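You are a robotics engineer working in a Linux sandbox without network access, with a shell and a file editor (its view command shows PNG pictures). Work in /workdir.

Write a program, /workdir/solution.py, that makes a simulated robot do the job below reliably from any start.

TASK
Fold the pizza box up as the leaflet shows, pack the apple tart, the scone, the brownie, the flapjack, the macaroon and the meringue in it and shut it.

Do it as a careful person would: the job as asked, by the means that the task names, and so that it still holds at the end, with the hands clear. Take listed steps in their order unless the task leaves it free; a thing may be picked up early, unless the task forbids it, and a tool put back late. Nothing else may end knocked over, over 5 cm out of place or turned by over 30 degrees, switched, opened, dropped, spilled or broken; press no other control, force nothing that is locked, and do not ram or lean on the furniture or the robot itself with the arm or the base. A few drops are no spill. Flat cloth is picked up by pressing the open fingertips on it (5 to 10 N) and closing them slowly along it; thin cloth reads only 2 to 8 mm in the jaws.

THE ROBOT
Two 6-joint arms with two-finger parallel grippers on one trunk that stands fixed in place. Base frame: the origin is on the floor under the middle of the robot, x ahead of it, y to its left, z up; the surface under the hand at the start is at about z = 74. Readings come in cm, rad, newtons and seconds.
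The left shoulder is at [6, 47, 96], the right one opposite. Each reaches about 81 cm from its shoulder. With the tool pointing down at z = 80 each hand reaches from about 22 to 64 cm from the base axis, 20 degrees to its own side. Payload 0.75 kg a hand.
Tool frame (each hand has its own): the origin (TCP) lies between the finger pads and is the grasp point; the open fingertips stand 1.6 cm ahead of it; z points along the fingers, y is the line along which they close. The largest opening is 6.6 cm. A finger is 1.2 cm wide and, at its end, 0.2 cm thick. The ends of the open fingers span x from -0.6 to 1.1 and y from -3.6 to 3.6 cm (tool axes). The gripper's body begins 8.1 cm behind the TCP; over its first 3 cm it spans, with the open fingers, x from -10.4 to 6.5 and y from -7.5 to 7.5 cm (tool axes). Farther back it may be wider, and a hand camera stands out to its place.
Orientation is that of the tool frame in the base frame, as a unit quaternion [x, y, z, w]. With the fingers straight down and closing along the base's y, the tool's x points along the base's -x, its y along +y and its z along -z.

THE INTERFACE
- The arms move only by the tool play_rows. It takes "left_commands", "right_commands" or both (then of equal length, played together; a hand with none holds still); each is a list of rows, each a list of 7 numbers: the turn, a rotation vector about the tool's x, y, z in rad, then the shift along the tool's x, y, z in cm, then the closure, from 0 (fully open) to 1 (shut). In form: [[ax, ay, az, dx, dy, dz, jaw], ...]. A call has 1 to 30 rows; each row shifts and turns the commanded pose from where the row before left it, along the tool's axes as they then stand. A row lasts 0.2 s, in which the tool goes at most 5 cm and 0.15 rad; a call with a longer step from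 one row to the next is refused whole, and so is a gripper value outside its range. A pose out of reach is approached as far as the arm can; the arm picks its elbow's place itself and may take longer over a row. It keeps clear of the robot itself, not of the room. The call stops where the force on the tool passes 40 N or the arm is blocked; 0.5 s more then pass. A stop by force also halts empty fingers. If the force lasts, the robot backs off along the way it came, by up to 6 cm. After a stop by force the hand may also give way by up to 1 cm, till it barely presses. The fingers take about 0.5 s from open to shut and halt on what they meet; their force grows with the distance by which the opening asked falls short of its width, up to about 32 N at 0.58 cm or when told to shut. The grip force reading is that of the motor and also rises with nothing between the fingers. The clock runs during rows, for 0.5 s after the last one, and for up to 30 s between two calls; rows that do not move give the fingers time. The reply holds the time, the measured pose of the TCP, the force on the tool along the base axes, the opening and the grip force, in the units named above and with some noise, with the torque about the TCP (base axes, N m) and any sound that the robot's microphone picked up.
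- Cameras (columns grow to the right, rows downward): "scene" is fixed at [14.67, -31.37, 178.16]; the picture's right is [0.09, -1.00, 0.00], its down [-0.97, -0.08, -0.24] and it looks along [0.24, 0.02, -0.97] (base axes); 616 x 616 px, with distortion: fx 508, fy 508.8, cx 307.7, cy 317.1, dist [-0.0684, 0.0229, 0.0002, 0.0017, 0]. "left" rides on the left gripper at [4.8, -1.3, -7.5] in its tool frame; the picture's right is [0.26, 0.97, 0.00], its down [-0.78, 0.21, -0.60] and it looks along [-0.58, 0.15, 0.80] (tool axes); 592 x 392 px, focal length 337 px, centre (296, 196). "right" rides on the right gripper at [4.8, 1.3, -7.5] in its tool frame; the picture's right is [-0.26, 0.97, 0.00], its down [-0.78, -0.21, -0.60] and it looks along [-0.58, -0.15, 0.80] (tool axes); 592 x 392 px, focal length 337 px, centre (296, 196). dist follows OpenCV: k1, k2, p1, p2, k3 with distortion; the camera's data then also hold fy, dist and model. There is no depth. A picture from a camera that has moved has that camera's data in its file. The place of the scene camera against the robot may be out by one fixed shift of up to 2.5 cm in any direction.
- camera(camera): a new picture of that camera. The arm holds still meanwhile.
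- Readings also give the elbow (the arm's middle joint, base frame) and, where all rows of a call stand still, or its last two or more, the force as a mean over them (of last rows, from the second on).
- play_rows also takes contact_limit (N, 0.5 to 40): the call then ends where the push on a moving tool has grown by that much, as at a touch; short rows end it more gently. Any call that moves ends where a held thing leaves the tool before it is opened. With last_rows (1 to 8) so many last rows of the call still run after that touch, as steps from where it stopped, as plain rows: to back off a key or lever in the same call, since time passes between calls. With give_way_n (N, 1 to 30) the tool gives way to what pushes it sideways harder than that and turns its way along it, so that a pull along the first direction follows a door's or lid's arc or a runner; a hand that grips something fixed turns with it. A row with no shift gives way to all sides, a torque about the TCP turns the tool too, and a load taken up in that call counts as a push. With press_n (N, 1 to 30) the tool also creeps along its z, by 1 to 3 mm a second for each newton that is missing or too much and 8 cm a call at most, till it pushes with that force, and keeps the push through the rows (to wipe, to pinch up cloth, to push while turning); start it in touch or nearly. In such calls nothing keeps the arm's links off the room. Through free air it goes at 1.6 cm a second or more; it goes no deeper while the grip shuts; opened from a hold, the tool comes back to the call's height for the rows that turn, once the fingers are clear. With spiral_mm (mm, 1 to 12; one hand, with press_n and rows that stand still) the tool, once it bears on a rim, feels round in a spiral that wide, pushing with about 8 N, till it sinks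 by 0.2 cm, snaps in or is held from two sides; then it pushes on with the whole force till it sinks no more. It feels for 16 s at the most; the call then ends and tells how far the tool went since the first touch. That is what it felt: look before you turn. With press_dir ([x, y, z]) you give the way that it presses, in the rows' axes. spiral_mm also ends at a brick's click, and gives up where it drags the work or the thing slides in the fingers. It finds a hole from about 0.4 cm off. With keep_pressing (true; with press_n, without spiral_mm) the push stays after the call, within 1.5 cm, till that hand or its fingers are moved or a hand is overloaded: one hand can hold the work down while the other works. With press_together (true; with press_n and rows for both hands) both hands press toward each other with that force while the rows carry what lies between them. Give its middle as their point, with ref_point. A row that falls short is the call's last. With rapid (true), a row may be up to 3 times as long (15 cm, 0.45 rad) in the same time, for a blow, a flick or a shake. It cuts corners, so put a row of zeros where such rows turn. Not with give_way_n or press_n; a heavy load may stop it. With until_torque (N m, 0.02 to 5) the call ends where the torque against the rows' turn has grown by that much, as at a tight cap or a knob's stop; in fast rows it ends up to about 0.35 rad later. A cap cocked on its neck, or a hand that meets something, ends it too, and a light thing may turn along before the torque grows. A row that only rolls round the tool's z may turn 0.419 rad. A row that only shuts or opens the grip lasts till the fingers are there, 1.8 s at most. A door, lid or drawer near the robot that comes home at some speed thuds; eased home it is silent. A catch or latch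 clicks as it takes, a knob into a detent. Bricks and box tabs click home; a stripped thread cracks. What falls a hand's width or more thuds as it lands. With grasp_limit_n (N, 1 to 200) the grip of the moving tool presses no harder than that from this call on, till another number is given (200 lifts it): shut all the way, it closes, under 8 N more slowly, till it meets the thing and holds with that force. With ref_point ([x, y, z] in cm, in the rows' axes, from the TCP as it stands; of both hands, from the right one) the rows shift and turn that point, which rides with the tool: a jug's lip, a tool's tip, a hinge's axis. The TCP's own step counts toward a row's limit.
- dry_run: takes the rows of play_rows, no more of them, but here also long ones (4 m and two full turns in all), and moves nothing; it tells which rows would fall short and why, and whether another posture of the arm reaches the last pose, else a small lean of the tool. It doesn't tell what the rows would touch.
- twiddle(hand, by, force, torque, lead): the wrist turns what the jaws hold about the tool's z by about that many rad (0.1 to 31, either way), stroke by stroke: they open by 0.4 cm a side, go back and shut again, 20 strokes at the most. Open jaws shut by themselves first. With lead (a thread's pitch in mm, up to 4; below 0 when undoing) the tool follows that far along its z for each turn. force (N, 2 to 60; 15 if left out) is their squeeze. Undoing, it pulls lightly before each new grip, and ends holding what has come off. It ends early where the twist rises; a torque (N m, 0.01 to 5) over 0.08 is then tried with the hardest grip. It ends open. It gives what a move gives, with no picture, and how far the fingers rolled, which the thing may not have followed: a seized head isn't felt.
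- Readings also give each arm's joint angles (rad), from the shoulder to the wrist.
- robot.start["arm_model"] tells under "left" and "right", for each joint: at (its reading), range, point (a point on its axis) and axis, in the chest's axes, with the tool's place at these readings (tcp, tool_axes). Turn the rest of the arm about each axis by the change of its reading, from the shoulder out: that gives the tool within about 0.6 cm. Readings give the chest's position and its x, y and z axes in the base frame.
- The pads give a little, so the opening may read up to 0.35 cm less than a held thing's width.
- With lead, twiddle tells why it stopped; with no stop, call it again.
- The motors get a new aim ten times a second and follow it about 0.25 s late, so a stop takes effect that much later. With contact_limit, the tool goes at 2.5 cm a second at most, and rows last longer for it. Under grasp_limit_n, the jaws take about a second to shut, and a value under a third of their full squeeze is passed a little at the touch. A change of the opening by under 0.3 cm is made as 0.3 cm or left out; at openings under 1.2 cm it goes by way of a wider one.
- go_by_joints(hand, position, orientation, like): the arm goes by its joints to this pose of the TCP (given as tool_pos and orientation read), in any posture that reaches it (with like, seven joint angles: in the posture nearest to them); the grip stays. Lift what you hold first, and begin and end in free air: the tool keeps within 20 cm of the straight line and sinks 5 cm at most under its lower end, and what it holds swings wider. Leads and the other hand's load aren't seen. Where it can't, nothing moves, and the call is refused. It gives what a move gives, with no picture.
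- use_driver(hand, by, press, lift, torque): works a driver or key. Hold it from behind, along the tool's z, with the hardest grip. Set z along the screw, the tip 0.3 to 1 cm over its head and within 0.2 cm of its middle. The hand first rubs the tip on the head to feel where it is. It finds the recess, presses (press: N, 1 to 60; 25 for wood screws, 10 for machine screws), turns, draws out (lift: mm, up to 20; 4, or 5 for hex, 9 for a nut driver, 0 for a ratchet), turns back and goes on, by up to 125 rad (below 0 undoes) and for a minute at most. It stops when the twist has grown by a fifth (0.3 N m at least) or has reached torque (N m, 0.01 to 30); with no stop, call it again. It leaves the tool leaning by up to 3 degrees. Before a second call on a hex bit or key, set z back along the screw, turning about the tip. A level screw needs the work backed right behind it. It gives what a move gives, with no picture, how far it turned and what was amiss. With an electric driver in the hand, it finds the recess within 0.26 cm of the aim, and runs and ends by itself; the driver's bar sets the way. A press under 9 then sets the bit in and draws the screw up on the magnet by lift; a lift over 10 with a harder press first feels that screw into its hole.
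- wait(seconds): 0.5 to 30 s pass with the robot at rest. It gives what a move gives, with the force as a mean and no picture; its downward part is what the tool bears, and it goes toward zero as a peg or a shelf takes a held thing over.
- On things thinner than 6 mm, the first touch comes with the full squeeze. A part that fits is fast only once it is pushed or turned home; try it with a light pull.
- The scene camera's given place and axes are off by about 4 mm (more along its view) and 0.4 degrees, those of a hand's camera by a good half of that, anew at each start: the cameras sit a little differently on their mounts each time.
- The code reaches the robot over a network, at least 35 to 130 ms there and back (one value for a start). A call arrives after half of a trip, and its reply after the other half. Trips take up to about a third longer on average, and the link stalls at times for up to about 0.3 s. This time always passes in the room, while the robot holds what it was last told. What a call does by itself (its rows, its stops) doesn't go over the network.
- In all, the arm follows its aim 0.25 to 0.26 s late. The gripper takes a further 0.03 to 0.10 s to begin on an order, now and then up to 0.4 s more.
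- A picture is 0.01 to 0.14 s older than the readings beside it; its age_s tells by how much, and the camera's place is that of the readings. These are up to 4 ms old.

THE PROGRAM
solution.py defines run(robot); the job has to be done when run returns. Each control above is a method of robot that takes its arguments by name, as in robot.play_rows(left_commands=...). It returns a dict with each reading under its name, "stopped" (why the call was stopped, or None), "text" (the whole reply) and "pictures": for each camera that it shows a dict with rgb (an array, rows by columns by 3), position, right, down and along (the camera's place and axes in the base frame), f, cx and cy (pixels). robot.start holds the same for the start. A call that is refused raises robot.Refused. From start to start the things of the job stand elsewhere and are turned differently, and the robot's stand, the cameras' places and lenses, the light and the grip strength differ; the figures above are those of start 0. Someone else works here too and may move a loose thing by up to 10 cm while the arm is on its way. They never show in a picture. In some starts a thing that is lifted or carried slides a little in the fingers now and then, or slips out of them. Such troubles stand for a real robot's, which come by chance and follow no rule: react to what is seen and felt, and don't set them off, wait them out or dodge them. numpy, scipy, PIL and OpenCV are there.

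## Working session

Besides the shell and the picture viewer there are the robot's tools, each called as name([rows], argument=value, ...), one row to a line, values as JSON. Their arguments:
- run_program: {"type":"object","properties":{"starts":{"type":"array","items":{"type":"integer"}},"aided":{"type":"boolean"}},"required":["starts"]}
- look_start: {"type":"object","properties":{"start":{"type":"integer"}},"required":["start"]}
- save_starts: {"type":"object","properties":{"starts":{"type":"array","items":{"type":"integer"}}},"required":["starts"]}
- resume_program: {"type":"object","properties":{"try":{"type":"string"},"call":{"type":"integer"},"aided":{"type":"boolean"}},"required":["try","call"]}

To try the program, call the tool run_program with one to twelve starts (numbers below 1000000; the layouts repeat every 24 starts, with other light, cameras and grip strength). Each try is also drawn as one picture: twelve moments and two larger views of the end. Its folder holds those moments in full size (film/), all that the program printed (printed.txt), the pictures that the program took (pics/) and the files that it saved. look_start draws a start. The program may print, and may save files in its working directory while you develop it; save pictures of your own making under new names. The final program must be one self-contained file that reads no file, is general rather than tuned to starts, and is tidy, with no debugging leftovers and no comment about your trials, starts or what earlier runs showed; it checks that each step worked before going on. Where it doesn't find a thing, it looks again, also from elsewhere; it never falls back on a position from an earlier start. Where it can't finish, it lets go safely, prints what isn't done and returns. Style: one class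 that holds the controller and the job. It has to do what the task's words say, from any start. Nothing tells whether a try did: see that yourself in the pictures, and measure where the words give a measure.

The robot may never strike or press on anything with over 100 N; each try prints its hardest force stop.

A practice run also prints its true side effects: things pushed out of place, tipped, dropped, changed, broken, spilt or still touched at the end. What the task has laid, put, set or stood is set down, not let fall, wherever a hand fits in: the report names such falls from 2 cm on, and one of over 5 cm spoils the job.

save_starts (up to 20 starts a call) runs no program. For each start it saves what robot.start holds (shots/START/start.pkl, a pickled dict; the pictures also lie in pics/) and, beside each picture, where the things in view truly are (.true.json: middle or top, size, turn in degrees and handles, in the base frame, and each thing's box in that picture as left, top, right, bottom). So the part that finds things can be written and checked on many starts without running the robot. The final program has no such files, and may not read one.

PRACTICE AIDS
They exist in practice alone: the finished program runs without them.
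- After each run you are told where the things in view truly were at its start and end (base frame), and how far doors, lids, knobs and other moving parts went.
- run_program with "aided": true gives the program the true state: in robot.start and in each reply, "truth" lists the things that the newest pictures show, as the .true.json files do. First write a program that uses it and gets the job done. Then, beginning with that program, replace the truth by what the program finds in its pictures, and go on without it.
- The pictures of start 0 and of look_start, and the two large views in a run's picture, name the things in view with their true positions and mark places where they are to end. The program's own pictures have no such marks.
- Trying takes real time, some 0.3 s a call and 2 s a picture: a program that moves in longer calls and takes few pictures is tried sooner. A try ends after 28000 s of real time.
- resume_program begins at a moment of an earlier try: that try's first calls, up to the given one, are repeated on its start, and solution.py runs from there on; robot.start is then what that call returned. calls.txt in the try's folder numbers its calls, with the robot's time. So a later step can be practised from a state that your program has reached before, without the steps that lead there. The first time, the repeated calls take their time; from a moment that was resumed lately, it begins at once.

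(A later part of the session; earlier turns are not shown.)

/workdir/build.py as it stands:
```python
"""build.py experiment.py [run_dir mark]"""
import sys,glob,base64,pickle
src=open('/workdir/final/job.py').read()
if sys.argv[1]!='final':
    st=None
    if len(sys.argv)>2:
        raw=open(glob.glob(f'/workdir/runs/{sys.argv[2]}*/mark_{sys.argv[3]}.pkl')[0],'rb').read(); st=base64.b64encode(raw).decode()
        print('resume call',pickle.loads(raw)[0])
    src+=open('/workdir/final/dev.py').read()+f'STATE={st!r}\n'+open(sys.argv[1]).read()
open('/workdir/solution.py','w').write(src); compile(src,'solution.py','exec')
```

resume_program(try="095_start90", call=591, aided=true)

```text
start 90: the program ran to its end; ended at 898 s after 18 calls; force stops 1, the hardest at 40 N; side effects: none; picture: runs/098_start90/film.png
truly, at the start (base frame, cm): pizza box middle [47.1, -32.3, 74.1], turned 158.0 degrees; apple tart middle [35.6, 1.9, 74.9], turned -90.0 degrees; pizza box inside top [47.0, -32.4, 74.3], turned 158.0 degrees; scone middle [36.4, -8.1, 75.2], turned -35.0 degrees; brownie middle [44.5, 1.8, 75.0], turned -88.0 degrees; flapjack middle [44.1, -4.6, 74.9], turned 10.0 degrees; macaroon middle [51.9, -1.0, 75.2], turned -98.0 degrees; meringue middle [51.3, -8.8, 75.2], turned -90.0 degrees; pizza box right side middle [35.8, -27.8, 74.1], turned to 0.0 degrees (shut 90.0, open 0.0); pizza box front wall middle [51.8, -20.5, 74.1], turned to -0.0 degrees (shut 90.0, open 0.0); pizza box right front ear middle [40.5, -15.9, 74.1], turned to -0.0 degrees (shut 90.0, open 0.0); pizza box wall top middle [52.8, -17.8, 74.1], turned to -0.0 degrees (shut 90.0, open 0.0); pizza box back wall middle [42.4, -44.0, 74.1], turned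 to -0.0 degrees (shut 90.0, open 0.0); pizza box left side middle [58.4, -36.7, 74.1], turned to 0.0 degrees (shut 90.0, open 0.0); pizza box right back ear middle [31.2, -39.5, 74.1], turned to 0.0 degrees (shut 90.0, open 0.0); pizza box inner wall middle [53.8, -15.2, 74.1], turned to 0.0 degrees (shut 90.0, open 0.0)
truly, at the end (base frame, cm): pizza box middle [40.1, -56.3, 74.2], turned -176.0 degrees; apple tart middle [35.6, 1.9, 74.9], turned -90.0 degrees; pizza box inside top [40.1, -56.4, 74.3], turned -176.0 degrees; scone middle [36.4, -8.1, 75.2], turned -35.0 degrees; brownie middle [44.5, 1.8, 75.0], turned -88.0 degrees; flapjack middle [44.1, -4.6, 74.9], turned 10.0 degrees; macaroon middle [51.9, -1.0, 75.2], turned -98.0 degrees; meringue middle [51.3, -8.8, 75.2], turned -90.0 degrees; pizza box right front ear middle [32.7, -47.0, 76.6], turned to 89.6 degrees (shut 90.0, open 0.0); pizza box wall top middle [39.3, -46.4, 79.2], turned to 87.4 degrees (shut 90.0, open 0.0); pizza box inner wall middle [39.3, -46.8, 76.7], turned to 91.8 degrees (shut 90.0, open 0.0); pizza box front wall middle [39.3, -46.1, 76.7], turned to 89.4 degrees (shut 90.0, open 0.0); pizza box right side middle [30.5, -57.0, 76.7], turned to 91.5 degrees (shut 90.0, open 0.0); pizza box left side middle [49.6, -55.5, 76.7], turned to 91.5 degrees (shut 90.0, open 0.0); pizza box right back ear middle [29.6, -69.0, 76.7], turned to -41.7 degrees (shut 90.0, open 0.0); pizza box back wall middle [41.1, -68.9, 74.2], turned to -0.0 degrees (shut 90.0, open 0.0)
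truly, parts that move: pizza box right side turns from 90 (shut) to 0 (open) degrees: 0 at the start, 0 to 160.8 on the way, 91.5 at the end; pizza box front wall turns from 90 (shut) to 0 (open) degrees: -0 at the start, -0.3 to 92.4 on the way, 89.4 at the end; pizza box right front ear turns from 90 (shut) to 0 (open) degrees: -0 at the start, -78 to 154.1 on the way, 89.6 at the end; pizza box wall top turns from 90 (shut) to 0 (open) degrees: -0 at the start, -0 to 88.6 on the way, 87.4 at the end; pizza box back wall turns from 90 (shut) to 0 (open) degrees: -0 at the start, -0.1 to 0.1 on the way, -0 at the end; pizza box left side turns from 90 (shut) to 0 (open) degrees: 0 at the start, 0 to 161 on the way, 91.5 at the end; pizza box right back ear turns from 90 (shut) to 0 (open) degrees: 0 at the start, -77.9 to 0 on the way, -41.7 at the end; pizza box inner wall turns from 90 (shut) to 0 (open) degrees: 0 at the start, 0 to 116.2 on the way, 91.8 at the end
```

```bash
cd /workdir; cut -c1-200 runs/098_start90/log.txt; python3 build.py final; cmp solution.py final/job.py; awk 'length>120' solution.py | wc -l; wc -l solution.py
```

```text
591 start: op 1.74/2 F[-3 0 0] M[-0.1 -0.1 -0. ] [6.4 1.4 2.7][6.3 -0.3 2.9] box 39.8,-54.7,185.1 z74.3 t1 Rs=92 Fw=89 Rfe=90 Wt=74 Ls=92 Rbe=-42 Iw=95 Lfe=90
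592 push_tabs_home:1149: op 0.95/24 F[-2 0 1] M[-0.3 -0. -0. ] [6.3 0.7 2.8][6.3 -0.3 2.9] box 39.8,-54.9,185.4 z74.3 t1 Rs=92 Fw=90 Rfe=90 Wt=69 Ls=92 Rbe=-42 Iw=111 Lfe=90
593 push_tabs_home:1150: op 0.81/22 F[2 0 0] M[0.1 0.1 0. ] [6.3 0.6 2.6][6.3 -0.2 2.6] box 39.8,-54.9,185.1 Rs=92 Fw=90 Rfe=90 Wt=64 Ls=92 Rbe=-42 Iw=116 Lfe=90
594 push_tabs_home:1156: op 0.97/11 F[-3 0 1] M[-0.2 -0.2 0. ] [6.3 0.7 2.6][6.3 -0.3 2.7] box 39.8,-54.9,185.1 Rs=92 Fw=90 Rfe=90 Wt=67 Ls=92 Rbe=-42 Iw=113 Lfe=90
595 push_tabs_home:1156: op 0.99/9 F[2 0 9] M[-0.1 -0.1 -0. ] [6.3 0.7 2.4][6.3 -0.3 2.6] box 39.7,-54.8,185.3 Rs=92 Fw=90 Rfe=90 Wt=68 Ls=92 Rbe=-42 Iw=112 Lfe=90
596 push_tabs_home:1156: op 0.99/9 F[3 1 13] M[-0.1 0.2 -0.1] [6.4 0.7 2.2][6.3 -0.3 2.3] box 39.7,-54.8,185.3 Rs=92 Fw=90 Rfe=90 Wt=69 Ls=92 Rbe=-42 Iw=111 Lfe=90
597 push_tabs_home:1156: op 0.99/8 F[1 0 13] M[-0.1 0.2 0. ] [6.5 0.7 1.6][6.5 -0.3 1.7] box 39.7,-54.8,185.3 Rs=92 Fw=90 Rfe=90 Wt=69 Ls=92 Rbe=-42 Iw=111 Lfe=90
598 push_tabs_home:1156: op 0.99/7 F[2 0 12] M[-0.2 -0.2 -0. ] [6.5 0.7 1.2][6.5 -0.3 1.3] box 39.7,-54.8,185.3 Rs=92 Fw=90 Rfe=90 Wt=70 Ls=92 Rbe=-42 Iw=111 Lfe=90
599 push_tabs_home:1159: op 2.13/2 F[1 0 -2] M[-0.1 -0. 0. ] [6.5 1.7 1.2][6.5 -0.5 1.5] box 40.1,-55.1,184.2 z74.3 t1 Rs=92 Fw=89 Rfe=90 Wt=72 Ls=92 Rbe=-42 Iw=97 Lfe=90
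600 push_tabs_home:1149: op 0.99/22 F[0 0 1] M[-0.6 -0.5 0. ] [6.4 0.7 1.4][6.4 -0.3 1.5] box 40.2,-55.5,185.0 z74.3 t1 Rs=92 Fw=90 Rfe=90 Wt=68 Ls=92 Rbe=-42 Iw=112 Lfe=90
601 push_tabs_home:1150: op 0.84/24 F[4 0 0] M[0. 0.1 -0. ] [6.5 0.6 1.3][6.5 -0.2 1.3] box 40.4,-55.5,185.1 Rs=92 Fw=90 Rfe=90 Wt=66 Ls=92 Rbe=-42 Iw=114 Lfe=90
602 push_tabs_home:1156: op 0.99/9 F[-3 0 1] M[-0.3 -0. -0. ] [6.4 0.7 1.3][6.4 -0.3 1.4] box 40.5,-55.4,184.8 Rs=92 Fw=90 Rfe=90 Wt=68 Ls=92 Rbe=-42 Iw=112 Lfe=90
603 push_tabs_home:1156: op 0.99/10 F[2 0 4] M[-0.3 0.1 -0. ] [6.5 0.7 1.2][6.4 -0.3 1.3] box 40.4,-55.4,184.8 Rs=92 Fw=90 Rfe=90 Wt=69 Ls=92 Rbe=-42 Iw=111 Lfe=90
604 push_tabs_home:1156: op 1.01/9 F[1 0 18] M[-0.1 -0.8 -0.2] [6.4 0.7 1. ][6.4 -0.3 1.1] box 40.4,-55.4,184.8 Rs=92 Fw=90 Rfe=90 Wt=69 Ls=92 Rbe=-42 Iw=111 Lfe=90
605 push_tabs_home:1156: op 1.01/8 F[-4 0 26] M[-0. -2.1 -0.3] [6.4 0.7 0.9][6.4 -0.3 1.1] box 40.4,-55.4,184.8 Rs=92 Fw=90 Rfe=90 Wt=70 Ls=92 Rbe=-42 Iw=110 Lfe=90
606 push_tabs_home:1156: op 1.03/8 F[-1 0 27] M[-0. -2.3 -0.2] [6.4 0.7 0.9][6.4 -0.3 1. ] box 40.4,-55.4,184.8 Rs=92 Fw=90 Rfe=90 Wt=70 Ls=92 Rbe=-42 Iw=110 Lfe=90
  [607] !! heard: click, click
607 push_tabs_home:1156: op 0.97/7 F[-2 -1 27] M[0.3 -3.2 -0.4] [6.4 0.7 0.7][6.4 -0.2 0.8] box 40.5,-55.5,185.1 Rs=92 Fw=90 Rfe=90 Wt=85 Ls=92 Rbe=-42 Iw=95 Lfe=90
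608 run:1824: op 6.60/0 F[6 -1 11] M[0.2 -1.4 -0.2] [6.5 3.6 0.5][6.3 -3. 1. ] box 40.5,-55.5,185.2 Rs=92 Fw=89 Rfe=90 Wt=87 Ls=92 Rbe=-42 Iw=92 Lfe=90
609 run:1824: op 6.60/0 F[-1 0 -2] M[0. -0.1 0. ] [6.9 3.5 6. ][6.8 -3. 6.6] box 40.3,-55.5,185.6 Rs=92 Fw=89 Rfe=90 Wt=87 Ls=92 Rbe=-42 Iw=92 Lfe=90
clicks 2
0
1658 solution.py
```

run_program(starts=[92,93,94,95,96,97,98,99,100,101,102,103], aided=false)

```text
start 92: the program ran to its end; ended at 1908 s after 1223 calls; force stops 0; side effects: none; picture: runs/099_start92/film.png
truly, at the start (base frame, cm): pizza box middle [38.4, -37.1, 74.1], turned 162.0 degrees; apple tart middle [33.0, 0.5, 74.9], turned -103.0 degrees; pizza box inside top [38.4, -37.2, 74.3], turned 162.0 degrees; scone middle [36.3, -8.6, 75.2], turned -77.0 degrees; brownie middle [43.4, 0.5, 75.0], turned -65.0 degrees; flapjack middle [44.2, -7.3, 74.9], turned -24.0 degrees; macaroon middle [54.7, 1.6, 75.2], turned -70.0 degrees; meringue middle [55.1, -9.8, 75.2], turned -77.0 degrees; pizza box left side middle [50.0, -40.9, 74.1], turned to 0.0 degrees (shut 90.0, open 0.0); pizza box back wall middle [34.4, -49.1, 74.1], turned to -0.0 degrees (shut 90.0, open 0.0); pizza box left back ear middle [46.0, -52.9, 74.1], turned to 0.0 degrees (shut 90.0, open 0.0); pizza box front wall middle [42.4, -25.0, 74.1], turned to -0.0 degrees (shut 90.0, open 0.0); pizza box left front ear middle [54.0, -28.8, 74.1], turned to -0.0 degrees (shut 90.0, open 0.0); pizza box right side middle [26.9, -33.2, 74.1], turned to 0.0 degrees (shut 90.0, open 0.0); pizza box wall top middle [43.3, -22.3, 74.1], turned to -0.0 degrees (shut 90.0, open 0.0); pizza box right back ear middle [22.9, -45.2, 74.1], turned to 0.0 degrees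 (shut 90.0, open 0.0)
truly, at the end (base frame, cm): pizza box middle [40.2, -9.2, 74.1], turned -169.0 degrees; apple tart middle [41.2, -13.3, 75.2], turned -153.0 degrees; pizza box inside top [40.2, -9.3, 74.3], turned -169.0 degrees; scone middle [35.1, -14.6, 75.5], turned -112.0 degrees; brownie middle [33.6, -6.7, 75.3], turned -79.0 degrees; flapjack middle [46.1, -12.4, 75.2], turned 11.0 degrees; macaroon middle [44.9, -4.4, 75.5], turned -134.0 degrees; meringue middle [39.2, -5.5, 75.5], turned -97.0 degrees; pizza box wall top middle [38.4, 0.5, 79.2], turned to 89.7 degrees (shut 90.0, open 0.0); pizza box front wall middle [38.3, 0.8, 76.7], turned to 89.4 degrees (shut 90.0, open 0.0); pizza box inner wall middle [38.4, 0.1, 76.7], turned to 89.5 degrees (shut 90.0, open 0.0)
truly, parts that move: pizza box left side turns from 90 (shut) to 0 (open) degrees: 0 at the start, 0 to 160.8 on the way, 90.5 at the end; pizza box back wall turns from 90 (shut) to 0 (open) degrees: -0 at the start, -1.1 to 90.5 on the way, 87.6 at the end; pizza box left back ear turns from 90 (shut) to 0 (open) degrees: 0 at the start, -77.9 to 152.9 on the way, 89.5 at the end; pizza box front wall turns from 90 (shut) to 0 (open) degrees: -0 at the start, -0.3 to 94.5 on the way, 89.4 at the end; pizza box left front ear turns from 90 (shut) to 0 (open) degrees: -0 at the start, -77.9 to 153.8 on the way, 85.8 at the end; pizza box right side turns from 90 (shut) to 0 (open) degrees: 0 at the start, 0 to 159.6 on the way, 90 at the end; pizza box wall top turns from 90 (shut) to 0 (open) degrees: -0 at the start, -0.1 to 89.9 on the way, 89.7 at the end; pizza box right back ear turns from 90 (shut) to 0 (open) degrees: 0 at the start, -74 to 155.3 on the way, 89.5 at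 the end
The box is folded, packed and shut.

start 93: the program ran to its end; ended at 553 s after 323 calls; force stops 1, the hardest at 40 N; side effects: none; picture: runs/099_start93/film.png
truly, at the start (base frame, cm): pizza box middle [51.6, -34.2, 74.1], turned -176.0 degrees; apple tart middle [39.5, 8.8, 74.9], turned -104.0 degrees; pizza box inside top [51.6, -34.3, 74.3], turned -176.0 degrees; scone middle [37.5, -5.3, 75.2], turned -58.0 degrees; brownie middle [48.5, 5.8, 75.0], turned -65.0 degrees; flapjack middle [49.4, -6.0, 74.9], turned 5.0 degrees; macaroon middle [59.3, 2.0, 75.2], turned -88.0 degrees; meringue middle [56.2, -7.2, 75.2], turned -90.0 degrees; pizza box right front ear middle [38.6, -22.3, 74.1], turned to -0.0 degrees (shut 90.0, open 0.0); pizza box right side middle [39.4, -35.0, 74.1], turned to 0.0 degrees (shut 90.0, open 0.0); pizza box wall top middle [50.5, -18.7, 74.1], turned to -0.0 degrees (shut 90.0, open 0.0); pizza box front wall middle [50.7, -21.5, 74.1], turned to -0.0 degrees (shut 90.0, open 0.0); pizza box inner wall middle [50.3, -15.9, 74.1], turned to 0.0 degrees (shut 90.0, open 0.0); pizza box right back ear middle [40.4, -47.6, 74.1], turned to 0.0 degrees (shut 90.0, open 0.0); pizza box left front ear middle [62.8, -20.6, 74.1], turned to -0.0 degrees (shut 90.0, open 0.0)
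truly, at the end (base frame, cm): pizza box middle [61.9, -35.8, 74.2], turned -49.0 degrees; apple tart middle [39.5, 8.8, 74.9], turned -104.0 degrees; pizza box inside top [62.0, -35.7, 74.3], turned -49.0 degrees; scone middle [37.5, -5.3, 75.2], turned -58.0 degrees; brownie middle [48.5, 5.8, 75.0], turned -65.0 degrees; flapjack middle [49.4, -6.0, 74.9], turned 5.0 degrees; macaroon middle [55.0, 1.8, 75.2], turned -57.0 degrees; meringue middle [56.2, -7.2, 75.2], turned -90.0 degrees; leaflet middle [63.3, 13.0, 87.3], turned -70.0 degrees
truly, parts that move: pizza box right front ear turns from 90 (shut) to 0 (open) degrees: -0 at the start, -51.1 to 154.5 on the way, 85.9 at the end; pizza box right side turns from 90 (shut) to 0 (open) degrees: 0 at the start, 0 to 152.6 on the way, 87.9 at the end; pizza box wall top turns from 90 (shut) to 0 (open) degrees: -0 at the start, -0 to 0.3 on the way, 0.2 at the end; pizza box front wall turns from 90 (shut) to 0 (open) degrees: -0 at the start, -0 to 2.4 on the way, 0.8 at the end; pizza box inner wall turns from 90 (shut) to 0 (open) degrees: 0 at the start, 0 to 0 on the way, 0 at the end; pizza box right back ear turns from 90 (shut) to 0 (open) degrees: 0 at the start, -51.1 to 0.1 on the way, -24.1 at the end; pizza box left front ear turns from 90 (shut) to 0 (open) degrees: -0 at the start, -45.3 to 1.4 on the way, -17.6 at the end; pizza box right lid wing turns from 90 (shut) to 0 (open) degrees: 0 at the start, 0 to 0.1 on the way, 0.1 at the end
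Not done: folding the box, packing the pastries, shutting the box: a place is out of the arm's reach.

start 94: the program ran to its end; ended at 1955 s after 1303 calls; force stops 0; side effects: none; picture: runs/099_start94/film.png
truly, at the start (base frame, cm): pizza box middle [42.5, -31.8, 74.1], turned 163.0 degrees; apple tart middle [40.3, 5.2, 74.9], turned -60.0 degrees; pizza box inside top [42.4, -32.0, 74.3], turned 163.0 degrees; scone middle [37.2, -6.4, 75.2], turned -32.0 degrees; brownie middle [47.5, 8.1, 75.0], turned -94.0 degrees; flapjack middle [49.7, -3.9, 74.9], turned -16.0 degrees; macaroon middle [59.3, 3.3, 75.2], turned -105.0 degrees; meringue middle [60.7, -3.7, 75.2], turned -101.0 degrees; pizza box right front ear middle [34.7, -16.0, 74.1], turned to -0.0 degrees (shut 90.0, open 0.0); pizza box right side middle [30.9, -28.2, 74.1], turned to 0.0 degrees (shut 90.0, open 0.0); pizza box front wall middle [46.3, -19.7, 74.1], turned to -0.0 degrees (shut 90.0, open 0.0); pizza box wall top middle [47.1, -17.0, 74.1], turned to -0.0 degrees (shut 90.0, open 0.0); pizza box inner wall middle [48.0, -14.4, 74.1], turned to 0.0 degrees (shut 90.0, open 0.0); pizza box right back ear middle [27.1, -40.2, 74.1], turned to 0.0 degrees (shut 90.0, open 0.0); pizza box back wall middle [38.7, -43.9, 74.1], turned to -0.0 degrees (shut 90.0, open 0.0); pizza box left front ear middle [57.9, -23.3, 74.1], turned to -0.0 degrees (shut 90.0, open 0.0)
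truly, at the end (base frame, cm): pizza box middle [40.1, -41.6, 74.1], turned 175.0 degrees; apple tart middle [45.2, -46.4, 75.2], turned -126.0 degrees; pizza box inside top [40.1, -41.7, 74.3], turned 175.0 degrees; scone middle [34.3, -45.5, 75.5], turned -82.0 degrees; brownie middle [35.1, -37.8, 75.3], turned 175.0 degrees; flapjack middle [39.7, -46.0, 75.2], turned -95.0 degrees; macaroon middle [59.3, 3.3, 75.2], turned -105.0 degrees; meringue middle [59.8, -3.8, 75.2], turned 133.0 degrees; pizza box right back ear middle [32.5, -50.9, 76.6], turned to 86.8 degrees (shut 90.0, open 0.0); pizza box right side middle [30.6, -40.8, 76.7], turned to 91.5 degrees (shut 90.0, open 0.0); pizza box left back ear middle [46.1, -52.1, 76.6], turned to 85.3 degrees (shut 90.0, open 0.0); pizza box right lid wing middle [29.1, -65.9, 76.1], turned to 95.7 degrees (shut 90.0, open 0.0); pizza box back wall middle [39.1, -54.2, 74.1], turned to 0.0 degrees (shut 90.0, open 0.0); pizza box wall top middle [40.9, -31.7, 79.2], turned to 87.3 degrees (shut 90.0, open 0.0); pizza box left side middle [49.7, -42.3, 76.7], turned to 91.5 degrees (shut 90.0, open 0.0); pizza box lid middle [38.1, -66.3, 74.1], turned to -0.0 degrees (shut 90.0, open 0.0)
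truly, parts that move: pizza box right front ear turns from 90 (shut) to 0 (open) degrees: -0 at the start, -78.1 to 153.7 on the way, 89.6 at the end; pizza box right side turns from 90 (shut) to 0 (open) degrees: 0 at the start, 0 to 162 on the way, 91.5 at the end; pizza box front wall turns from 90 (shut) to 0 (open) degrees: -0 at the start, -0.1 to 91.8 on the way, 89.4 at the end; pizza box wall top turns from 90 (shut) to 0 (open) degrees: -0 at the start, -0 to 88.7 on the way, 87.3 at the end; pizza box inner wall turns from 90 (shut) to 0 (open) degrees: 0 at the start, -0.1 to 122.4 on the way, 91.9 at the end; pizza box right back ear turns from 90 (shut) to 0 (open) degrees: 0 at the start, -78.2 to 154.6 on the way, 86.8 at the end; pizza box back wall turns from 90 (shut) to 0 (open) degrees: -0 at the start, -1.1 to 1 on the way, 0 at the end; pizza box left front ear turns from 90 (shut) to 0 (open) degrees: -0 at the start, -77.9 to 152.2 on the way, 89.6 at the end
Not done: packing the pastries, shutting the box: not packed: macaroon, meringue.

start 95: the program ran to its end; ended at 1845 s after 1213 calls; force stops 1, the hardest at 41 N; side effects: none; picture: runs/099_start95/film.png
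truly, at the start (base frame, cm): pizza box middle [41.7, -35.1, 74.1], turned 152.0 degrees; apple tart middle [42.0, 11.0, 74.9], turned -66.0 degrees; pizza box inside top [41.6, -35.3, 74.3], turned 152.0 degrees; scone middle [32.5, -9.0, 75.2], turned -44.0 degrees; brownie middle [43.1, 2.2, 75.0], turned -71.0 degrees; flapjack middle [43.7, -5.0, 74.9], turned -27.0 degrees; macaroon middle [61.8, -6.1, 75.2], turned -124.0 degrees; meringue middle [52.9, -10.7, 75.2], turned -114.0 degrees; pizza box right front ear middle [36.9, -18.2, 74.1], turned to -0.0 degrees (shut 90.0, open 0.0); pizza box right side middle [30.9, -29.5, 74.1], turned to 0.0 degrees (shut 90.0, open 0.0); pizza box front wall middle [47.6, -23.9, 74.1], turned to -0.0 degrees (shut 90.0, open 0.0); pizza box back wall middle [35.8, -46.3, 74.1], turned to -0.0 degrees (shut 90.0, open 0.0); pizza box left side middle [52.5, -40.7, 74.1], turned to 0.0 degrees (shut 90.0, open 0.0); pizza box inner wall middle [50.2, -18.9, 74.1], turned to 0.0 degrees (shut 90.0, open 0.0); pizza box wall top middle [48.9, -21.4, 74.1], turned to -0.0 degrees (shut 90.0, open 0.0); pizza box right back ear middle [25.1, -40.7, 74.1], turned to 0.0 degrees (shut 90.0, open 0.0)
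truly, at the end (base frame, cm): pizza box middle [41.3, -9.7, 74.1], turned -171.0 degrees; apple tart middle [46.3, -5.3, 75.2], turned -129.0 degrees; pizza box inside top [41.3, -9.9, 74.3], turned -171.0 degrees; scone middle [36.2, -15.1, 75.5], turned -94.0 degrees; brownie middle [35.2, -7.3, 75.3], turned -81.0 degrees; flapjack middle [42.2, -14.2, 75.2], turned 9.0 degrees; macaroon middle [47.9, -10.6, 75.5], turned -159.0 degrees; meringue middle [40.9, -6.3, 75.5], turned -160.0 degrees; pizza box wall top middle [39.7, 0.0, 79.1], turned to 90.7 degrees (shut 90.0, open 0.0); pizza box front wall middle [39.7, 0.3, 76.7], turned to 89.4 degrees (shut 90.0, open 0.0); pizza box inner wall middle [39.8, -0.4, 76.7], turned to 88.5 degrees (shut 90.0, open 0.0); pizza box lid flap middle [39.9, -0.8, 76.4], turned to 85.4 degrees (shut 90.0, open 0.0)
truly, parts that move: pizza box right front ear turns from 90 (shut) to 0 (open) degrees: -0 at the start, -71.7 to 155.4 on the way, 89.6 at the end; pizza box right side turns from 90 (shut) to 0 (open) degrees: 0 at the start, 0 to 158.9 on the way, 90.1 at the end; pizza box front wall turns from 90 (shut) to 0 (open) degrees: -0 at the start, -0.1 to 96.3 on the way, 89.4 at the end; pizza box back wall turns from 90 (shut) to 0 (open) degrees: -0 at the start, -0.9 to 90.5 on the way, 87.6 at the end; pizza box left side turns from 90 (shut) to 0 (open) degrees: 0 at the start, 0 to 160.8 on the way, 91 at the end; pizza box inner wall turns from 90 (shut) to 0 (open) degrees: 0 at the start, -0.1 to 116.5 on the way, 88.5 at the end; pizza box wall top turns from 90 (shut) to 0 (open) degrees: -0 at the start, -0 to 91 on the way, 90.7 at the end; pizza box right back ear turns from 90 (shut) to 0 (open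) degrees: 0 at the start, -71.7 to 151.4 on the way, 89.5 at the end
The box is folded, packed and shut.

start 96: the program ran to its end; ended at 1876 s after 1192 calls; force stops 2, the hardest at 40 N; side effects: none; picture: runs/099_start96/film.png
truly, at the start (base frame, cm): pizza box middle [38.3, -37.9, 74.1], turned 162.0 degrees; apple tart middle [32.2, 6.2, 74.9], turned -103.0 degrees; pizza box inside top [38.2, -38.0, 74.3], turned 162.0 degrees; scone middle [34.4, -3.5, 75.2], turned -33.0 degrees; brownie middle [43.6, 3.1, 75.0], turned -72.0 degrees; flapjack middle [35.6, -11.9, 74.9], turned 0.0 degrees; macaroon middle [44.0, -8.9, 75.2], turned -82.0 degrees; meringue middle [54.5, -7.8, 75.2], turned -95.0 degrees; pizza box back wall middle [34.3, -49.9, 74.1], turned to -0.0 degrees (shut 90.0, open 0.0); pizza box left side middle [49.8, -41.7, 74.1], turned to 0.0 degrees (shut 90.0, open 0.0); pizza box left back ear middle [45.8, -53.7, 74.1], turned to 0.0 degrees (shut 90.0, open 0.0); pizza box right side middle [26.7, -34.1, 74.1], turned to 0.0 degrees (shut 90.0, open 0.0); pizza box right back ear middle [22.8, -46.0, 74.1], turned to 0.0 degrees (shut 90.0, open 0.0); pizza box front wall middle [42.3, -25.9, 74.1], turned to -0.0 degrees (shut 90.0, open 0.0); pizza box lid middle [30.5, -61.5, 74.1], turned to 0.0 degrees (shut 90.0, open 0.0); pizza box wall top middle [43.2, -23.2, 74.1], turned to -0.0 degrees (shut 90.0, open 0.0)
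truly, at the end (base frame, cm): pizza box middle [40.9, -8.7, 74.1], turned -170.0 degrees; apple tart middle [35.4, -6.1, 75.2], turned -153.0 degrees; pizza box inside top [40.9, -8.9, 74.3], turned -170.0 degrees; scone middle [41.5, -13.0, 75.5], turned -83.0 degrees; brownie middle [46.0, -4.4, 75.3], turned -80.0 degrees; flapjack middle [36.0, -14.1, 75.2], turned 9.0 degrees; macaroon middle [47.2, -12.2, 75.5], turned -104.0 degrees; meringue middle [40.0, -5.6, 75.5], turned -131.0 degrees; pizza box wall top middle [39.1, 1.0, 79.2], turned to 90.2 degrees (shut 90.0, open 0.0); pizza box front wall middle [39.1, 1.3, 76.7], turned to 89.4 degrees (shut 90.0, open 0.0); pizza box inner wall middle [39.2, 0.6, 76.7], turned to 89.0 degrees (shut 90.0, open 0.0); pizza box right front ear middle [32.5, -0.2, 76.7], turned to 89.6 degrees (shut 90.0, open 0.0); pizza box lid flap middle [39.3, 0.2, 76.4], turned to 85.4 degrees (shut 90.0, open 0.0)
truly, parts that move: pizza box back wall turns from 90 (shut) to 0 (open) degrees: -0 at the start, -1 to 90.5 on the way, 87.6 at the end; pizza box left side turns from 90 (shut) to 0 (open) degrees: 0 at the start, 0 to 160.3 on the way, 91.2 at the end; pizza box left back ear turns from 90 (shut) to 0 (open) degrees: 0 at the start, -76.5 to 156 on the way, 89.5 at the end; pizza box right side turns from 90 (shut) to 0 (open) degrees: 0 at the start, 0 to 160.4 on the way, 89.8 at the end; pizza box right back ear turns from 90 (shut) to 0 (open) degrees: 0 at the start, -76.7 to 156.6 on the way, 89.4 at the end; pizza box front wall turns from 90 (shut) to 0 (open) degrees: -0 at the start, -0.1 to 95.9 on the way, 89.4 at the end; pizza box lid turns from 90 (shut) to 0 (open) degrees: 0 at the start,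 -0.8 to 94.3 on the way, 94.3 at the end; pizza box wall top turns from 90 (shut) to 0 (open) degrees: -0 at the start, -0.1 to 90.5 on the way, 90.2 at the end
The box is folded, packed and shut.

start 97: the program ran to its end; ended at 1946 s after 1248 calls; force stops 2, the hardest at 40 N; side effects: none; picture: runs/099_start97/film.png
truly, at the start (base frame, cm): pizza box middle [43.0, -40.9, 74.1], turned -166.0 degrees; apple tart middle [27.2, -6.0, 74.9], turned -94.0 degrees; pizza box inside top [43.0, -41.1, 74.3], turned -166.0 degrees; scone middle [35.5, -2.9, 75.2], turned -19.0 degrees; brownie middle [44.8, -1.5, 75.0], turned -88.0 degrees; flapjack middle [51.9, -14.7, 74.9], turned 0.0 degrees; macaroon middle [45.9, 5.6, 75.2], turned -93.0 degrees; meringue middle [41.0, -12.7, 75.2], turned -76.0 degrees; pizza box right front ear middle [28.1, -31.5, 74.1], turned to -0.0 degrees (shut 90.0, open 0.0); pizza box front wall middle [40.0, -28.6, 74.1], turned to -0.0 degrees (shut 90.0, open 0.0); pizza box right side middle [31.2, -43.9, 74.1], turned to 0.0 degrees (shut 90.0, open 0.0); pizza box wall top middle [39.3, -25.9, 74.1], turned to -0.0 degrees (shut 90.0, open 0.0); pizza box inner wall middle [38.6, -23.2, 74.1], turned to 0.0 degrees (shut 90.0, open 0.0); pizza box left front ear middle [51.7, -25.7, 74.1], turned to -0.0 degrees (shut 90.0, open 0.0); pizza box right back ear middle [34.2, -56.1, 74.1], turned to 0.0 degrees (shut 90.0, open 0.0); pizza box left side middle [54.8, -38.0, 74.1], turned to 0.0 degrees (shut 90.0, open 0.0)
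truly, at the end (base frame, cm): pizza box middle [42.2, -11.3, 74.1], turned -173.0 degrees; apple tart middle [38.0, -16.2, 75.2], turned -146.0 degrees; pizza box inside top [42.2, -11.5, 74.3], turned -173.0 degrees; brownie middle [42.1, -8.0, 75.3], turned -178.0 degrees; flapjack middle [36.4, -8.1, 75.2], turned 6.0 degrees; macaroon middle [48.4, -8.2, 75.5], turned -165.0 degrees; meringue middle [42.6, -16.1, 75.5], turned -116.0 degrees; pizza box wall top middle [41.0, -1.5, 79.1], turned to 91.1 degrees (shut 90.0, open 0.0)
truly, parts that move: pizza box right front ear turns from 90 (shut) to 0 (open) degrees: -0 at the start, -69.4 to 154.7 on the way, 89.6 at the end; pizza box front wall turns from 90 (shut) to 0 (open) degrees: -0 at the start, -0.1 to 96 on the way, 89.4 at the end; pizza box right side turns from 90 (shut) to 0 (open) degrees: 0 at the start, 0 to 158.1 on the way, 90.3 at the end; pizza box wall top turns from 90 (shut) to 0 (open) degrees: -0 at the start, -0 to 92.6 on the way, 91.1 at the end; pizza box inner wall turns from 90 (shut) to 0 (open) degrees: 0 at the start, 0 to 116.7 on the way, 88.1 at the end; pizza box left front ear turns from 90 (shut) to 0 (open) degrees: -0 at the start, -77.4 to 154.8 on the way, 85.9 at the end; pizza box right back ear turns from 90 (shut) to 0 (open) degrees: 0 at the start, -69.4 to 156.3 on the way, 89.5 at the end; pizza box left side turns from 90 (shut) to 0 (open) degrees: 0 at the start, 0 to 161.8 on the way, 90.8 at the end
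The box is folded, packed and shut.

start 98: the program ran to its end; ended at 1980 s after 1243 calls; force stops 1, the hardest at 40 N; side effects: none; picture: runs/099_start98/film.png
truly, at the start (base frame, cm): pizza box middle [44.9, -35.6, 74.1], turned -172.0 degrees; apple tart middle [40.2, 7.0, 74.9], turned -128.0 degrees; pizza box inside top [45.0, -35.8, 74.3], turned -172.0 degrees; scone middle [36.0, -5.4, 75.2], turned -38.0 degrees; brownie middle [48.9, 3.2, 75.0], turned -70.0 degrees; flapjack middle [48.5, -2.8, 74.9], turned -5.0 degrees; macaroon middle [58.7, 5.1, 75.2], turned -115.0 degrees; meringue middle [60.7, -10.4, 75.2], turned -72.0 degrees; pizza box inner wall middle [42.3, -17.5, 74.1], turned to 0.0 degrees (shut 90.0, open 0.0); pizza box front wall middle [43.1, -23.1, 74.1], turned to -0.0 degrees (shut 90.0, open 0.0); pizza box right side middle [32.9, -37.4, 74.1], turned to 0.0 degrees (shut 90.0, open 0.0); pizza box right front ear middle [31.1, -24.7, 74.1], turned to -0.0 degrees (shut 90.0, open 0.0); pizza box wall top middle [42.7, -20.2, 74.1], turned to -0.0 degrees (shut 90.0, open 0.0); pizza box left side middle [57.0, -33.8, 74.1], turned to 0.0 degrees (shut 90.0, open 0.0); pizza box left front ear middle [55.1, -21.2, 74.1], turned to -0.0 degrees (shut 90.0, open 0.0); pizza box back wall middle [46.8, -48.1, 74.1], turned to -0.0 degrees (shut 90.0, open 0.0)
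truly, at the end (base frame, cm): pizza box middle [40.4, -9.1, 74.1], turned -170.0 degrees; apple tart middle [46.5, -12.2, 75.2], turned -179.0 degrees; pizza box inside top [40.5, -9.2, 74.3], turned -170.0 degrees; scone middle [35.3, -14.4, 75.5], turned -88.0 degrees; brownie middle [40.2, -5.5, 75.3], turned -80.0 degrees; flapjack middle [41.1, -13.5, 75.2], turned 10.0 degrees; macaroon middle [45.2, -4.1, 75.5], turned -179.0 degrees; meringue middle [34.2, -6.5, 75.5], turned -95.0 degrees; pizza box wall top middle [38.7, 0.6, 79.2], turned to 89.8 degrees (shut 90.0, open 0.0); pizza box front wall middle [38.6, 1.0, 76.7], turned to 89.4 degrees (shut 90.0, open 0.0); pizza box inner wall middle [38.7, 0.2, 76.7], turned to 89.4 degrees (shut 90.0, open 0.0); pizza box lid flap middle [38.8, -0.2, 76.4], turned to 85.4 degrees (shut 90.0, open 0.0)
truly, parts that move: pizza box inner wall turns from 90 (shut) to 0 (open) degrees: 0 at the start, 0 to 110.4 on the way, 89.4 at the end; pizza box front wall turns from 90 (shut) to 0 (open) degrees: -0 at the start, -1 to 96.2 on the way, 89.4 at the end; pizza box right side turns from 90 (shut) to 0 (open) degrees: 0 at the start, 0 to 159.5 on the way, 90 at the end; pizza box right front ear turns from 90 (shut) to 0 (open) degrees: -0 at the start, -73.9 to 154.1 on the way, 89.6 at the end; pizza box wall top turns from 90 (shut) to 0 (open) degrees: -0 at the start, -0 to 92.6 on the way, 89.8 at the end; pizza box left side turns from 90 (shut) to 0 (open) degrees: 0 at the start, 0 to 161.2 on the way, 90.4 at the end; pizza box left front ear turns from 90 (shut) to 0 (open) degrees: -0 at the start, -73.3 to 152.4 on the way, 85 at the end; pizza box back wall turns from 90 (shut) to 0 (open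) degrees: -0 at the start, -1.1 to 90.5 on the way, 87.6 at the end
The box is folded, packed and shut.

start 99: the program ran to its end; ended at 1861 s after 1177 calls; force stops 0; side effects: none; picture: runs/099_start99/film.png
truly, at the start (base frame, cm): pizza box middle [42.2, -29.1, 74.1], turned -175.0 degrees; apple tart middle [36.9, 5.0, 74.9], turned -109.0 degrees; pizza box inside top [42.2, -29.3, 74.3], turned -175.0 degrees; scone middle [35.0, -3.2, 75.2], turned -51.0 degrees; brownie middle [45.0, 5.3, 75.0], turned -71.0 degrees; flapjack middle [44.2, -4.5, 74.9], turned -4.0 degrees; macaroon middle [51.4, 5.1, 75.2], turned -88.0 degrees; meringue middle [53.5, -7.0, 75.2], turned -75.0 degrees; pizza box left side middle [54.3, -28.0, 74.1], turned to 0.0 degrees (shut 90.0, open 0.0); pizza box back wall middle [43.3, -41.8, 74.1], turned to -0.0 degrees (shut 90.0, open 0.0); pizza box left back ear middle [55.4, -40.6, 74.1], turned to 0.0 degrees (shut 90.0, open 0.0); pizza box right side middle [30.0, -30.2, 74.1], turned to 0.0 degrees (shut 90.0, open 0.0); pizza box inner wall middle [40.5, -10.9, 74.1], turned to 0.0 degrees (shut 90.0, open 0.0); pizza box front wall middle [41.0, -16.5, 74.1], turned to -0.0 degrees (shut 90.0, open 0.0); leaflet middle [74.3, -28.7, 87.3], turned -90.0 degrees; pizza box left front ear middle [53.1, -15.3, 74.1], turned to -0.0 degrees (shut 90.0, open 0.0)
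truly, at the end (base frame, cm): pizza box middle [40.5, -9.9, 74.1], turned -171.0 degrees; apple tart middle [46.5, -14.2, 75.2], turned -163.0 degrees; pizza box inside top [40.5, -10.1, 74.3], turned -171.0 degrees; scone middle [35.4, -15.0, 75.5], turned -102.0 degrees; brownie middle [39.9, -6.3, 75.3], turned -84.0 degrees; flapjack middle [41.2, -14.3, 75.2], turned 6.0 degrees; macaroon middle [45.4, -6.3, 75.5], turned -153.0 degrees; meringue middle [34.0, -7.1, 75.5], turned -112.0 degrees; pizza box wall top middle [39.0, -0.2, 79.2], turned to 88.0 degrees (shut 90.0, open 0.0); pizza box front wall middle [39.0, 0.2, 76.7], turned to 89.4 degrees (shut 90.0, open 0.0); pizza box inner wall middle [39.1, -0.5, 76.7], turned to 91.2 degrees (shut 90.0, open 0.0); pizza box lid flap middle [39.2, -1.0, 76.4], turned to 85.4 degrees (shut 90.0, open 0.0)
truly, parts that move: pizza box left side turns from 90 (shut) to 0 (open) degrees: 0 at the start, 0 to 159.3 on the way, 91.1 at the end; pizza box back wall turns from 90 (shut) to 0 (open) degrees: -0 at the start, -0.8 to 90.5 on the way, 87.6 at the end; pizza box left back ear turns from 90 (shut) to 0 (open) degrees: 0 at the start, -73.1 to 154.8 on the way, 89.5 at the end; pizza box right side turns from 90 (shut) to 0 (open) degrees: 0 at the start, 0 to 157.6 on the way, 89.7 at the end; pizza box inner wall turns from 90 (shut) to 0 (open) degrees: 0 at the start, 0 to 121.3 on the way, 91.2 at the end; pizza box front wall turns from 90 (shut) to 0 (open) degrees: -0 at the start, -0.3 to 91.4 on the way, 89.4 at the end; pizza box left front ear turns from 90 (shut) to 0 (open) degrees: -0 at the start, -73.1 to 155.4 on the way, 86.5 at the end; pizza box lid turns from 90 (shut) to 0 (open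) degrees: 0 at the start, -0.9 to 94.4 on the way, 94.4 at the end
The box is folded, packed and shut.

start 100: the program ran to its end; ended at 2193 s after 1332 calls; force stops 3, the hardest at 40 N; side effects: none; picture: runs/099_start100/film.png
truly, at the start (base frame, cm): pizza box middle [44.1, -36.4, 74.1], turned -171.0 degrees; apple tart middle [49.2, -2.2, 74.9], turned -101.0 degrees; pizza box inside top [44.2, -36.6, 74.3], turned -171.0 degrees; scone middle [34.9, -7.3, 75.2], turned -42.0 degrees; brownie middle [47.3, 7.9, 75.0], turned -105.0 degrees; flapjack middle [48.0, -9.4, 74.9], turned -4.0 degrees; macaroon middle [56.3, 8.9, 75.2], turned -53.0 degrees; meringue middle [56.4, -3.6, 75.2], turned -103.0 degrees; pizza box left side middle [56.2, -34.6, 74.1], turned to 0.0 degrees (shut 90.0, open 0.0); pizza box front wall middle [42.2, -23.9, 74.1], turned to -0.0 degrees (shut 90.0, open 0.0); pizza box wall top middle [41.8, -21.1, 74.1], turned to -0.0 degrees (shut 90.0, open 0.0); pizza box left front ear middle [54.2, -22.0, 74.1], turned to -0.0 degrees (shut 90.0, open 0.0); pizza box inner wall middle [41.3, -18.3, 74.1], turned to 0.0 degrees (shut 90.0, open 0.0); pizza box right side middle [32.1, -38.3, 74.1], turned to 0.0 degrees (shut 90.0, open 0.0); pizza box back wall middle [46.1, -49.0, 74.1], turned to -0.0 degrees (shut 90.0, open 0.0); pizza box left back ear middle [58.1, -47.1, 74.1], turned to 0.0 degrees (shut 90.0, open 0.0)
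truly, at the end (base frame, cm): pizza box middle [39.9, -9.1, 74.1], turned -169.0 degrees; apple tart middle [47.1, -13.4, 75.2], turned -154.0 degrees; pizza box inside top [40.0, -9.3, 74.3], turned -169.0 degrees; scone middle [35.3, -14.5, 75.5], turned -91.0 degrees; brownie middle [39.9, -5.8, 75.3], turned -173.0 degrees; flapjack middle [40.8, -13.5, 75.2], turned 8.0 degrees; macaroon middle [45.5, -5.2, 75.5], turned -136.0 degrees; meringue middle [33.9, -6.1, 75.5], turned -138.0 degrees; pizza box wall top middle [38.1, 0.6, 79.2], turned to 89.9 degrees (shut 90.0, open 0.0); pizza box front wall middle [38.1, 0.9, 76.7], turned to 89.4 degrees (shut 90.0, open 0.0); pizza box inner wall middle [38.2, 0.2, 76.7], turned to 89.3 degrees (shut 90.0, open 0.0); pizza box lid flap middle [38.3, -0.3, 76.4], turned to 85.4 degrees (shut 90.0, open 0.0)
truly, parts that move: pizza box left side turns from 90 (shut) to 0 (open) degrees: 0 at the start, 0 to 154.9 on the way, 90.6 at the end; pizza box front wall turns from 90 (shut) to 0 (open) degrees: -0 at the start, -0.1 to 96.5 on the way, 89.4 at the end; pizza box wall top turns from 90 (shut) to 0 (open) degrees: -0 at the start, -0 to 90.1 on the way, 89.9 at the end; pizza box left front ear turns from 90 (shut) to 0 (open) degrees: -0 at the start, -50.4 to 153 on the way, 85.5 at the end; pizza box inner wall turns from 90 (shut) to 0 (open) degrees: 0 at the start, 0 to 111.2 on the way, 89.3 at the end; pizza box right side turns from 90 (shut) to 0 (open) degrees: 0 at the start, 0 to 160.1 on the way, 90.2 at the end; pizza box back wall turns from 90 (shut) to 0 (open) degrees: -0 at the start, -0.9 to 90.5 on the way, 87.6 at the end; pizza box left back ear turns from 90 (shut) to 0 (open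) degrees: 0 at the start, -50.8 to 152.6 on the way, 89.5 at the end
The box is folded, packed and shut.

start 101: the program ran to its end; ended at 1770 s after 1135 calls; force stops 1, the hardest at 40 N; side effects: none; picture: runs/099_start101/film.png
truly, at the start (base frame, cm): pizza box middle [46.6, -36.5, 74.1], turned -177.0 degrees; apple tart middle [35.1, 6.3, 74.9], turned -94.0 degrees; pizza box inside top [46.6, -36.7, 74.3], turned -177.0 degrees; scone middle [33.6, -4.1, 75.2], turned -60.0 degrees; brownie middle [44.7, 5.3, 75.0], turned -99.0 degrees; flapjack middle [44.0, -8.6, 74.9], turned -11.0 degrees; macaroon middle [58.8, -7.7, 75.2], turned -88.0 degrees; meringue middle [50.1, -2.5, 75.2], turned -104.0 degrees; pizza box front wall middle [46.0, -23.9, 74.1], turned to -0.0 degrees (shut 90.0, open 0.0); pizza box right front ear middle [33.9, -24.4, 74.1], turned to -0.0 degrees (shut 90.0, open 0.0); pizza box wall top middle [45.9, -21.0, 74.1], turned to -0.0 degrees (shut 90.0, open 0.0); pizza box inner wall middle [45.8, -18.2, 74.1], turned to 0.0 degrees (shut 90.0, open 0.0); pizza box right side middle [34.4, -37.1, 74.1], turned to 0.0 degrees (shut 90.0, open 0.0); pizza box left front ear middle [58.1, -23.3, 74.1], turned to -0.0 degrees (shut 90.0, open 0.0); pizza box left side middle [58.7, -36.0, 74.1], turned to 0.0 degrees (shut 90.0, open 0.0); pizza box back wall middle [47.2, -49.2, 74.1], turned to -0.0 degrees (shut 90.0, open 0.0)
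truly, at the end (base frame, cm): pizza box middle [41.2, -9.6, 74.1], turned -170.0 degrees; apple tart middle [47.8, -12.8, 75.2], turned -143.0 degrees; pizza box inside top [41.3, -9.8, 74.3], turned -170.0 degrees; scone middle [36.4, -14.8, 75.5], turned -110.0 degrees; brownie middle [40.7, -6.1, 75.3], turned -171.0 degrees; flapjack middle [41.9, -13.8, 75.2], turned 10.0 degrees; macaroon middle [46.6, -4.9, 75.5], turned -127.0 degrees; meringue middle [35.6, -7.0, 75.5], turned -137.0 degrees; pizza box wall top middle [39.5, 0.1, 79.2], turned to 90.2 degrees (shut 90.0, open 0.0); pizza box front wall middle [39.5, 0.4, 76.7], turned to 89.4 degrees (shut 90.0, open 0.0); pizza box inner wall middle [39.6, -0.3, 76.7], turned to 89.0 degrees (shut 90.0, open 0.0); pizza box lid flap middle [39.7, -0.7, 76.4], turned to 85.4 degrees (shut 90.0, open 0.0)
truly, parts that move: pizza box front wall turns from 90 (shut) to 0 (open) degrees: -0 at the start, -1.2 to 91.5 on the way, 89.4 at the end; pizza box right front ear turns from 90 (shut) to 0 (open) degrees: -0 at the start, -72.2 to 155 on the way, 89.6 at the end; pizza box wall top turns from 90 (shut) to 0 (open) degrees: -0 at the start, -0 to 92.9 on the way, 90.2 at the end; pizza box inner wall turns from 90 (shut) to 0 (open) degrees: 0 at the start, 0 to 110.3 on the way, 89 at the end; pizza box right side turns from 90 (shut) to 0 (open) degrees: 0 at the start, 0 to 159 on the way, 89.6 at the end; pizza box left front ear turns from 90 (shut) to 0 (open) degrees: -0 at the start, -75.2 to 154.3 on the way, 86 at the end; pizza box left side turns from 90 (shut) to 0 (open) degrees: 0 at the start, 0 to 159.9 on the way, 91.2 at the end; pizza box back wall turns from 90 (shut) to 0 (open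) degrees: -0 at the start, -0.8 to 90.5 on the way, 87.6 at the end
The box is folded, packed and shut.

start 102: the program ran to its end; ended at 1850 s after 1151 calls; force stops 0; side effects: none; picture: runs/099_start102/film.png
truly, at the start (base frame, cm): pizza box middle [42.9, -36.9, 74.1], turned 150.0 degrees; apple tart middle [38.0, 4.8, 74.9], turned -60.0 degrees; pizza box inside top [42.9, -37.0, 74.3], turned 150.0 degrees; scone middle [44.1, -9.5, 75.2], turned -41.0 degrees; brownie middle [45.4, 2.9, 75.0], turned -89.0 degrees; flapjack middle [36.5, -14.0, 74.9], turned 32.0 degrees; macaroon middle [54.4, 4.3, 75.2], turned -87.0 degrees; meringue middle [55.0, -1.9, 75.2], turned -87.0 degrees; pizza box front wall middle [49.3, -25.9, 74.1], turned to -0.0 degrees (shut 90.0, open 0.0); pizza box wall top middle [50.8, -23.5, 74.1], turned to -0.0 degrees (shut 90.0, open 0.0); pizza box right side middle [32.4, -30.7, 74.1], turned to 0.0 degrees (shut 90.0, open 0.0); pizza box inner wall middle [52.2, -21.1, 74.1], turned to 0.0 degrees (shut 90.0, open 0.0); pizza box right front ear middle [38.9, -19.7, 74.1], turned to -0.0 degrees (shut 90.0, open 0.0); pizza box left side middle [53.5, -43.0, 74.1], turned to 0.0 degrees (shut 90.0, open 0.0); pizza box left front ear middle [59.9, -32.0, 74.1], turned to -0.0 degrees (shut 90.0, open 0.0); pizza box back wall middle [36.5, -47.8, 74.1], turned to -0.0 degrees (shut 90.0, open 0.0)
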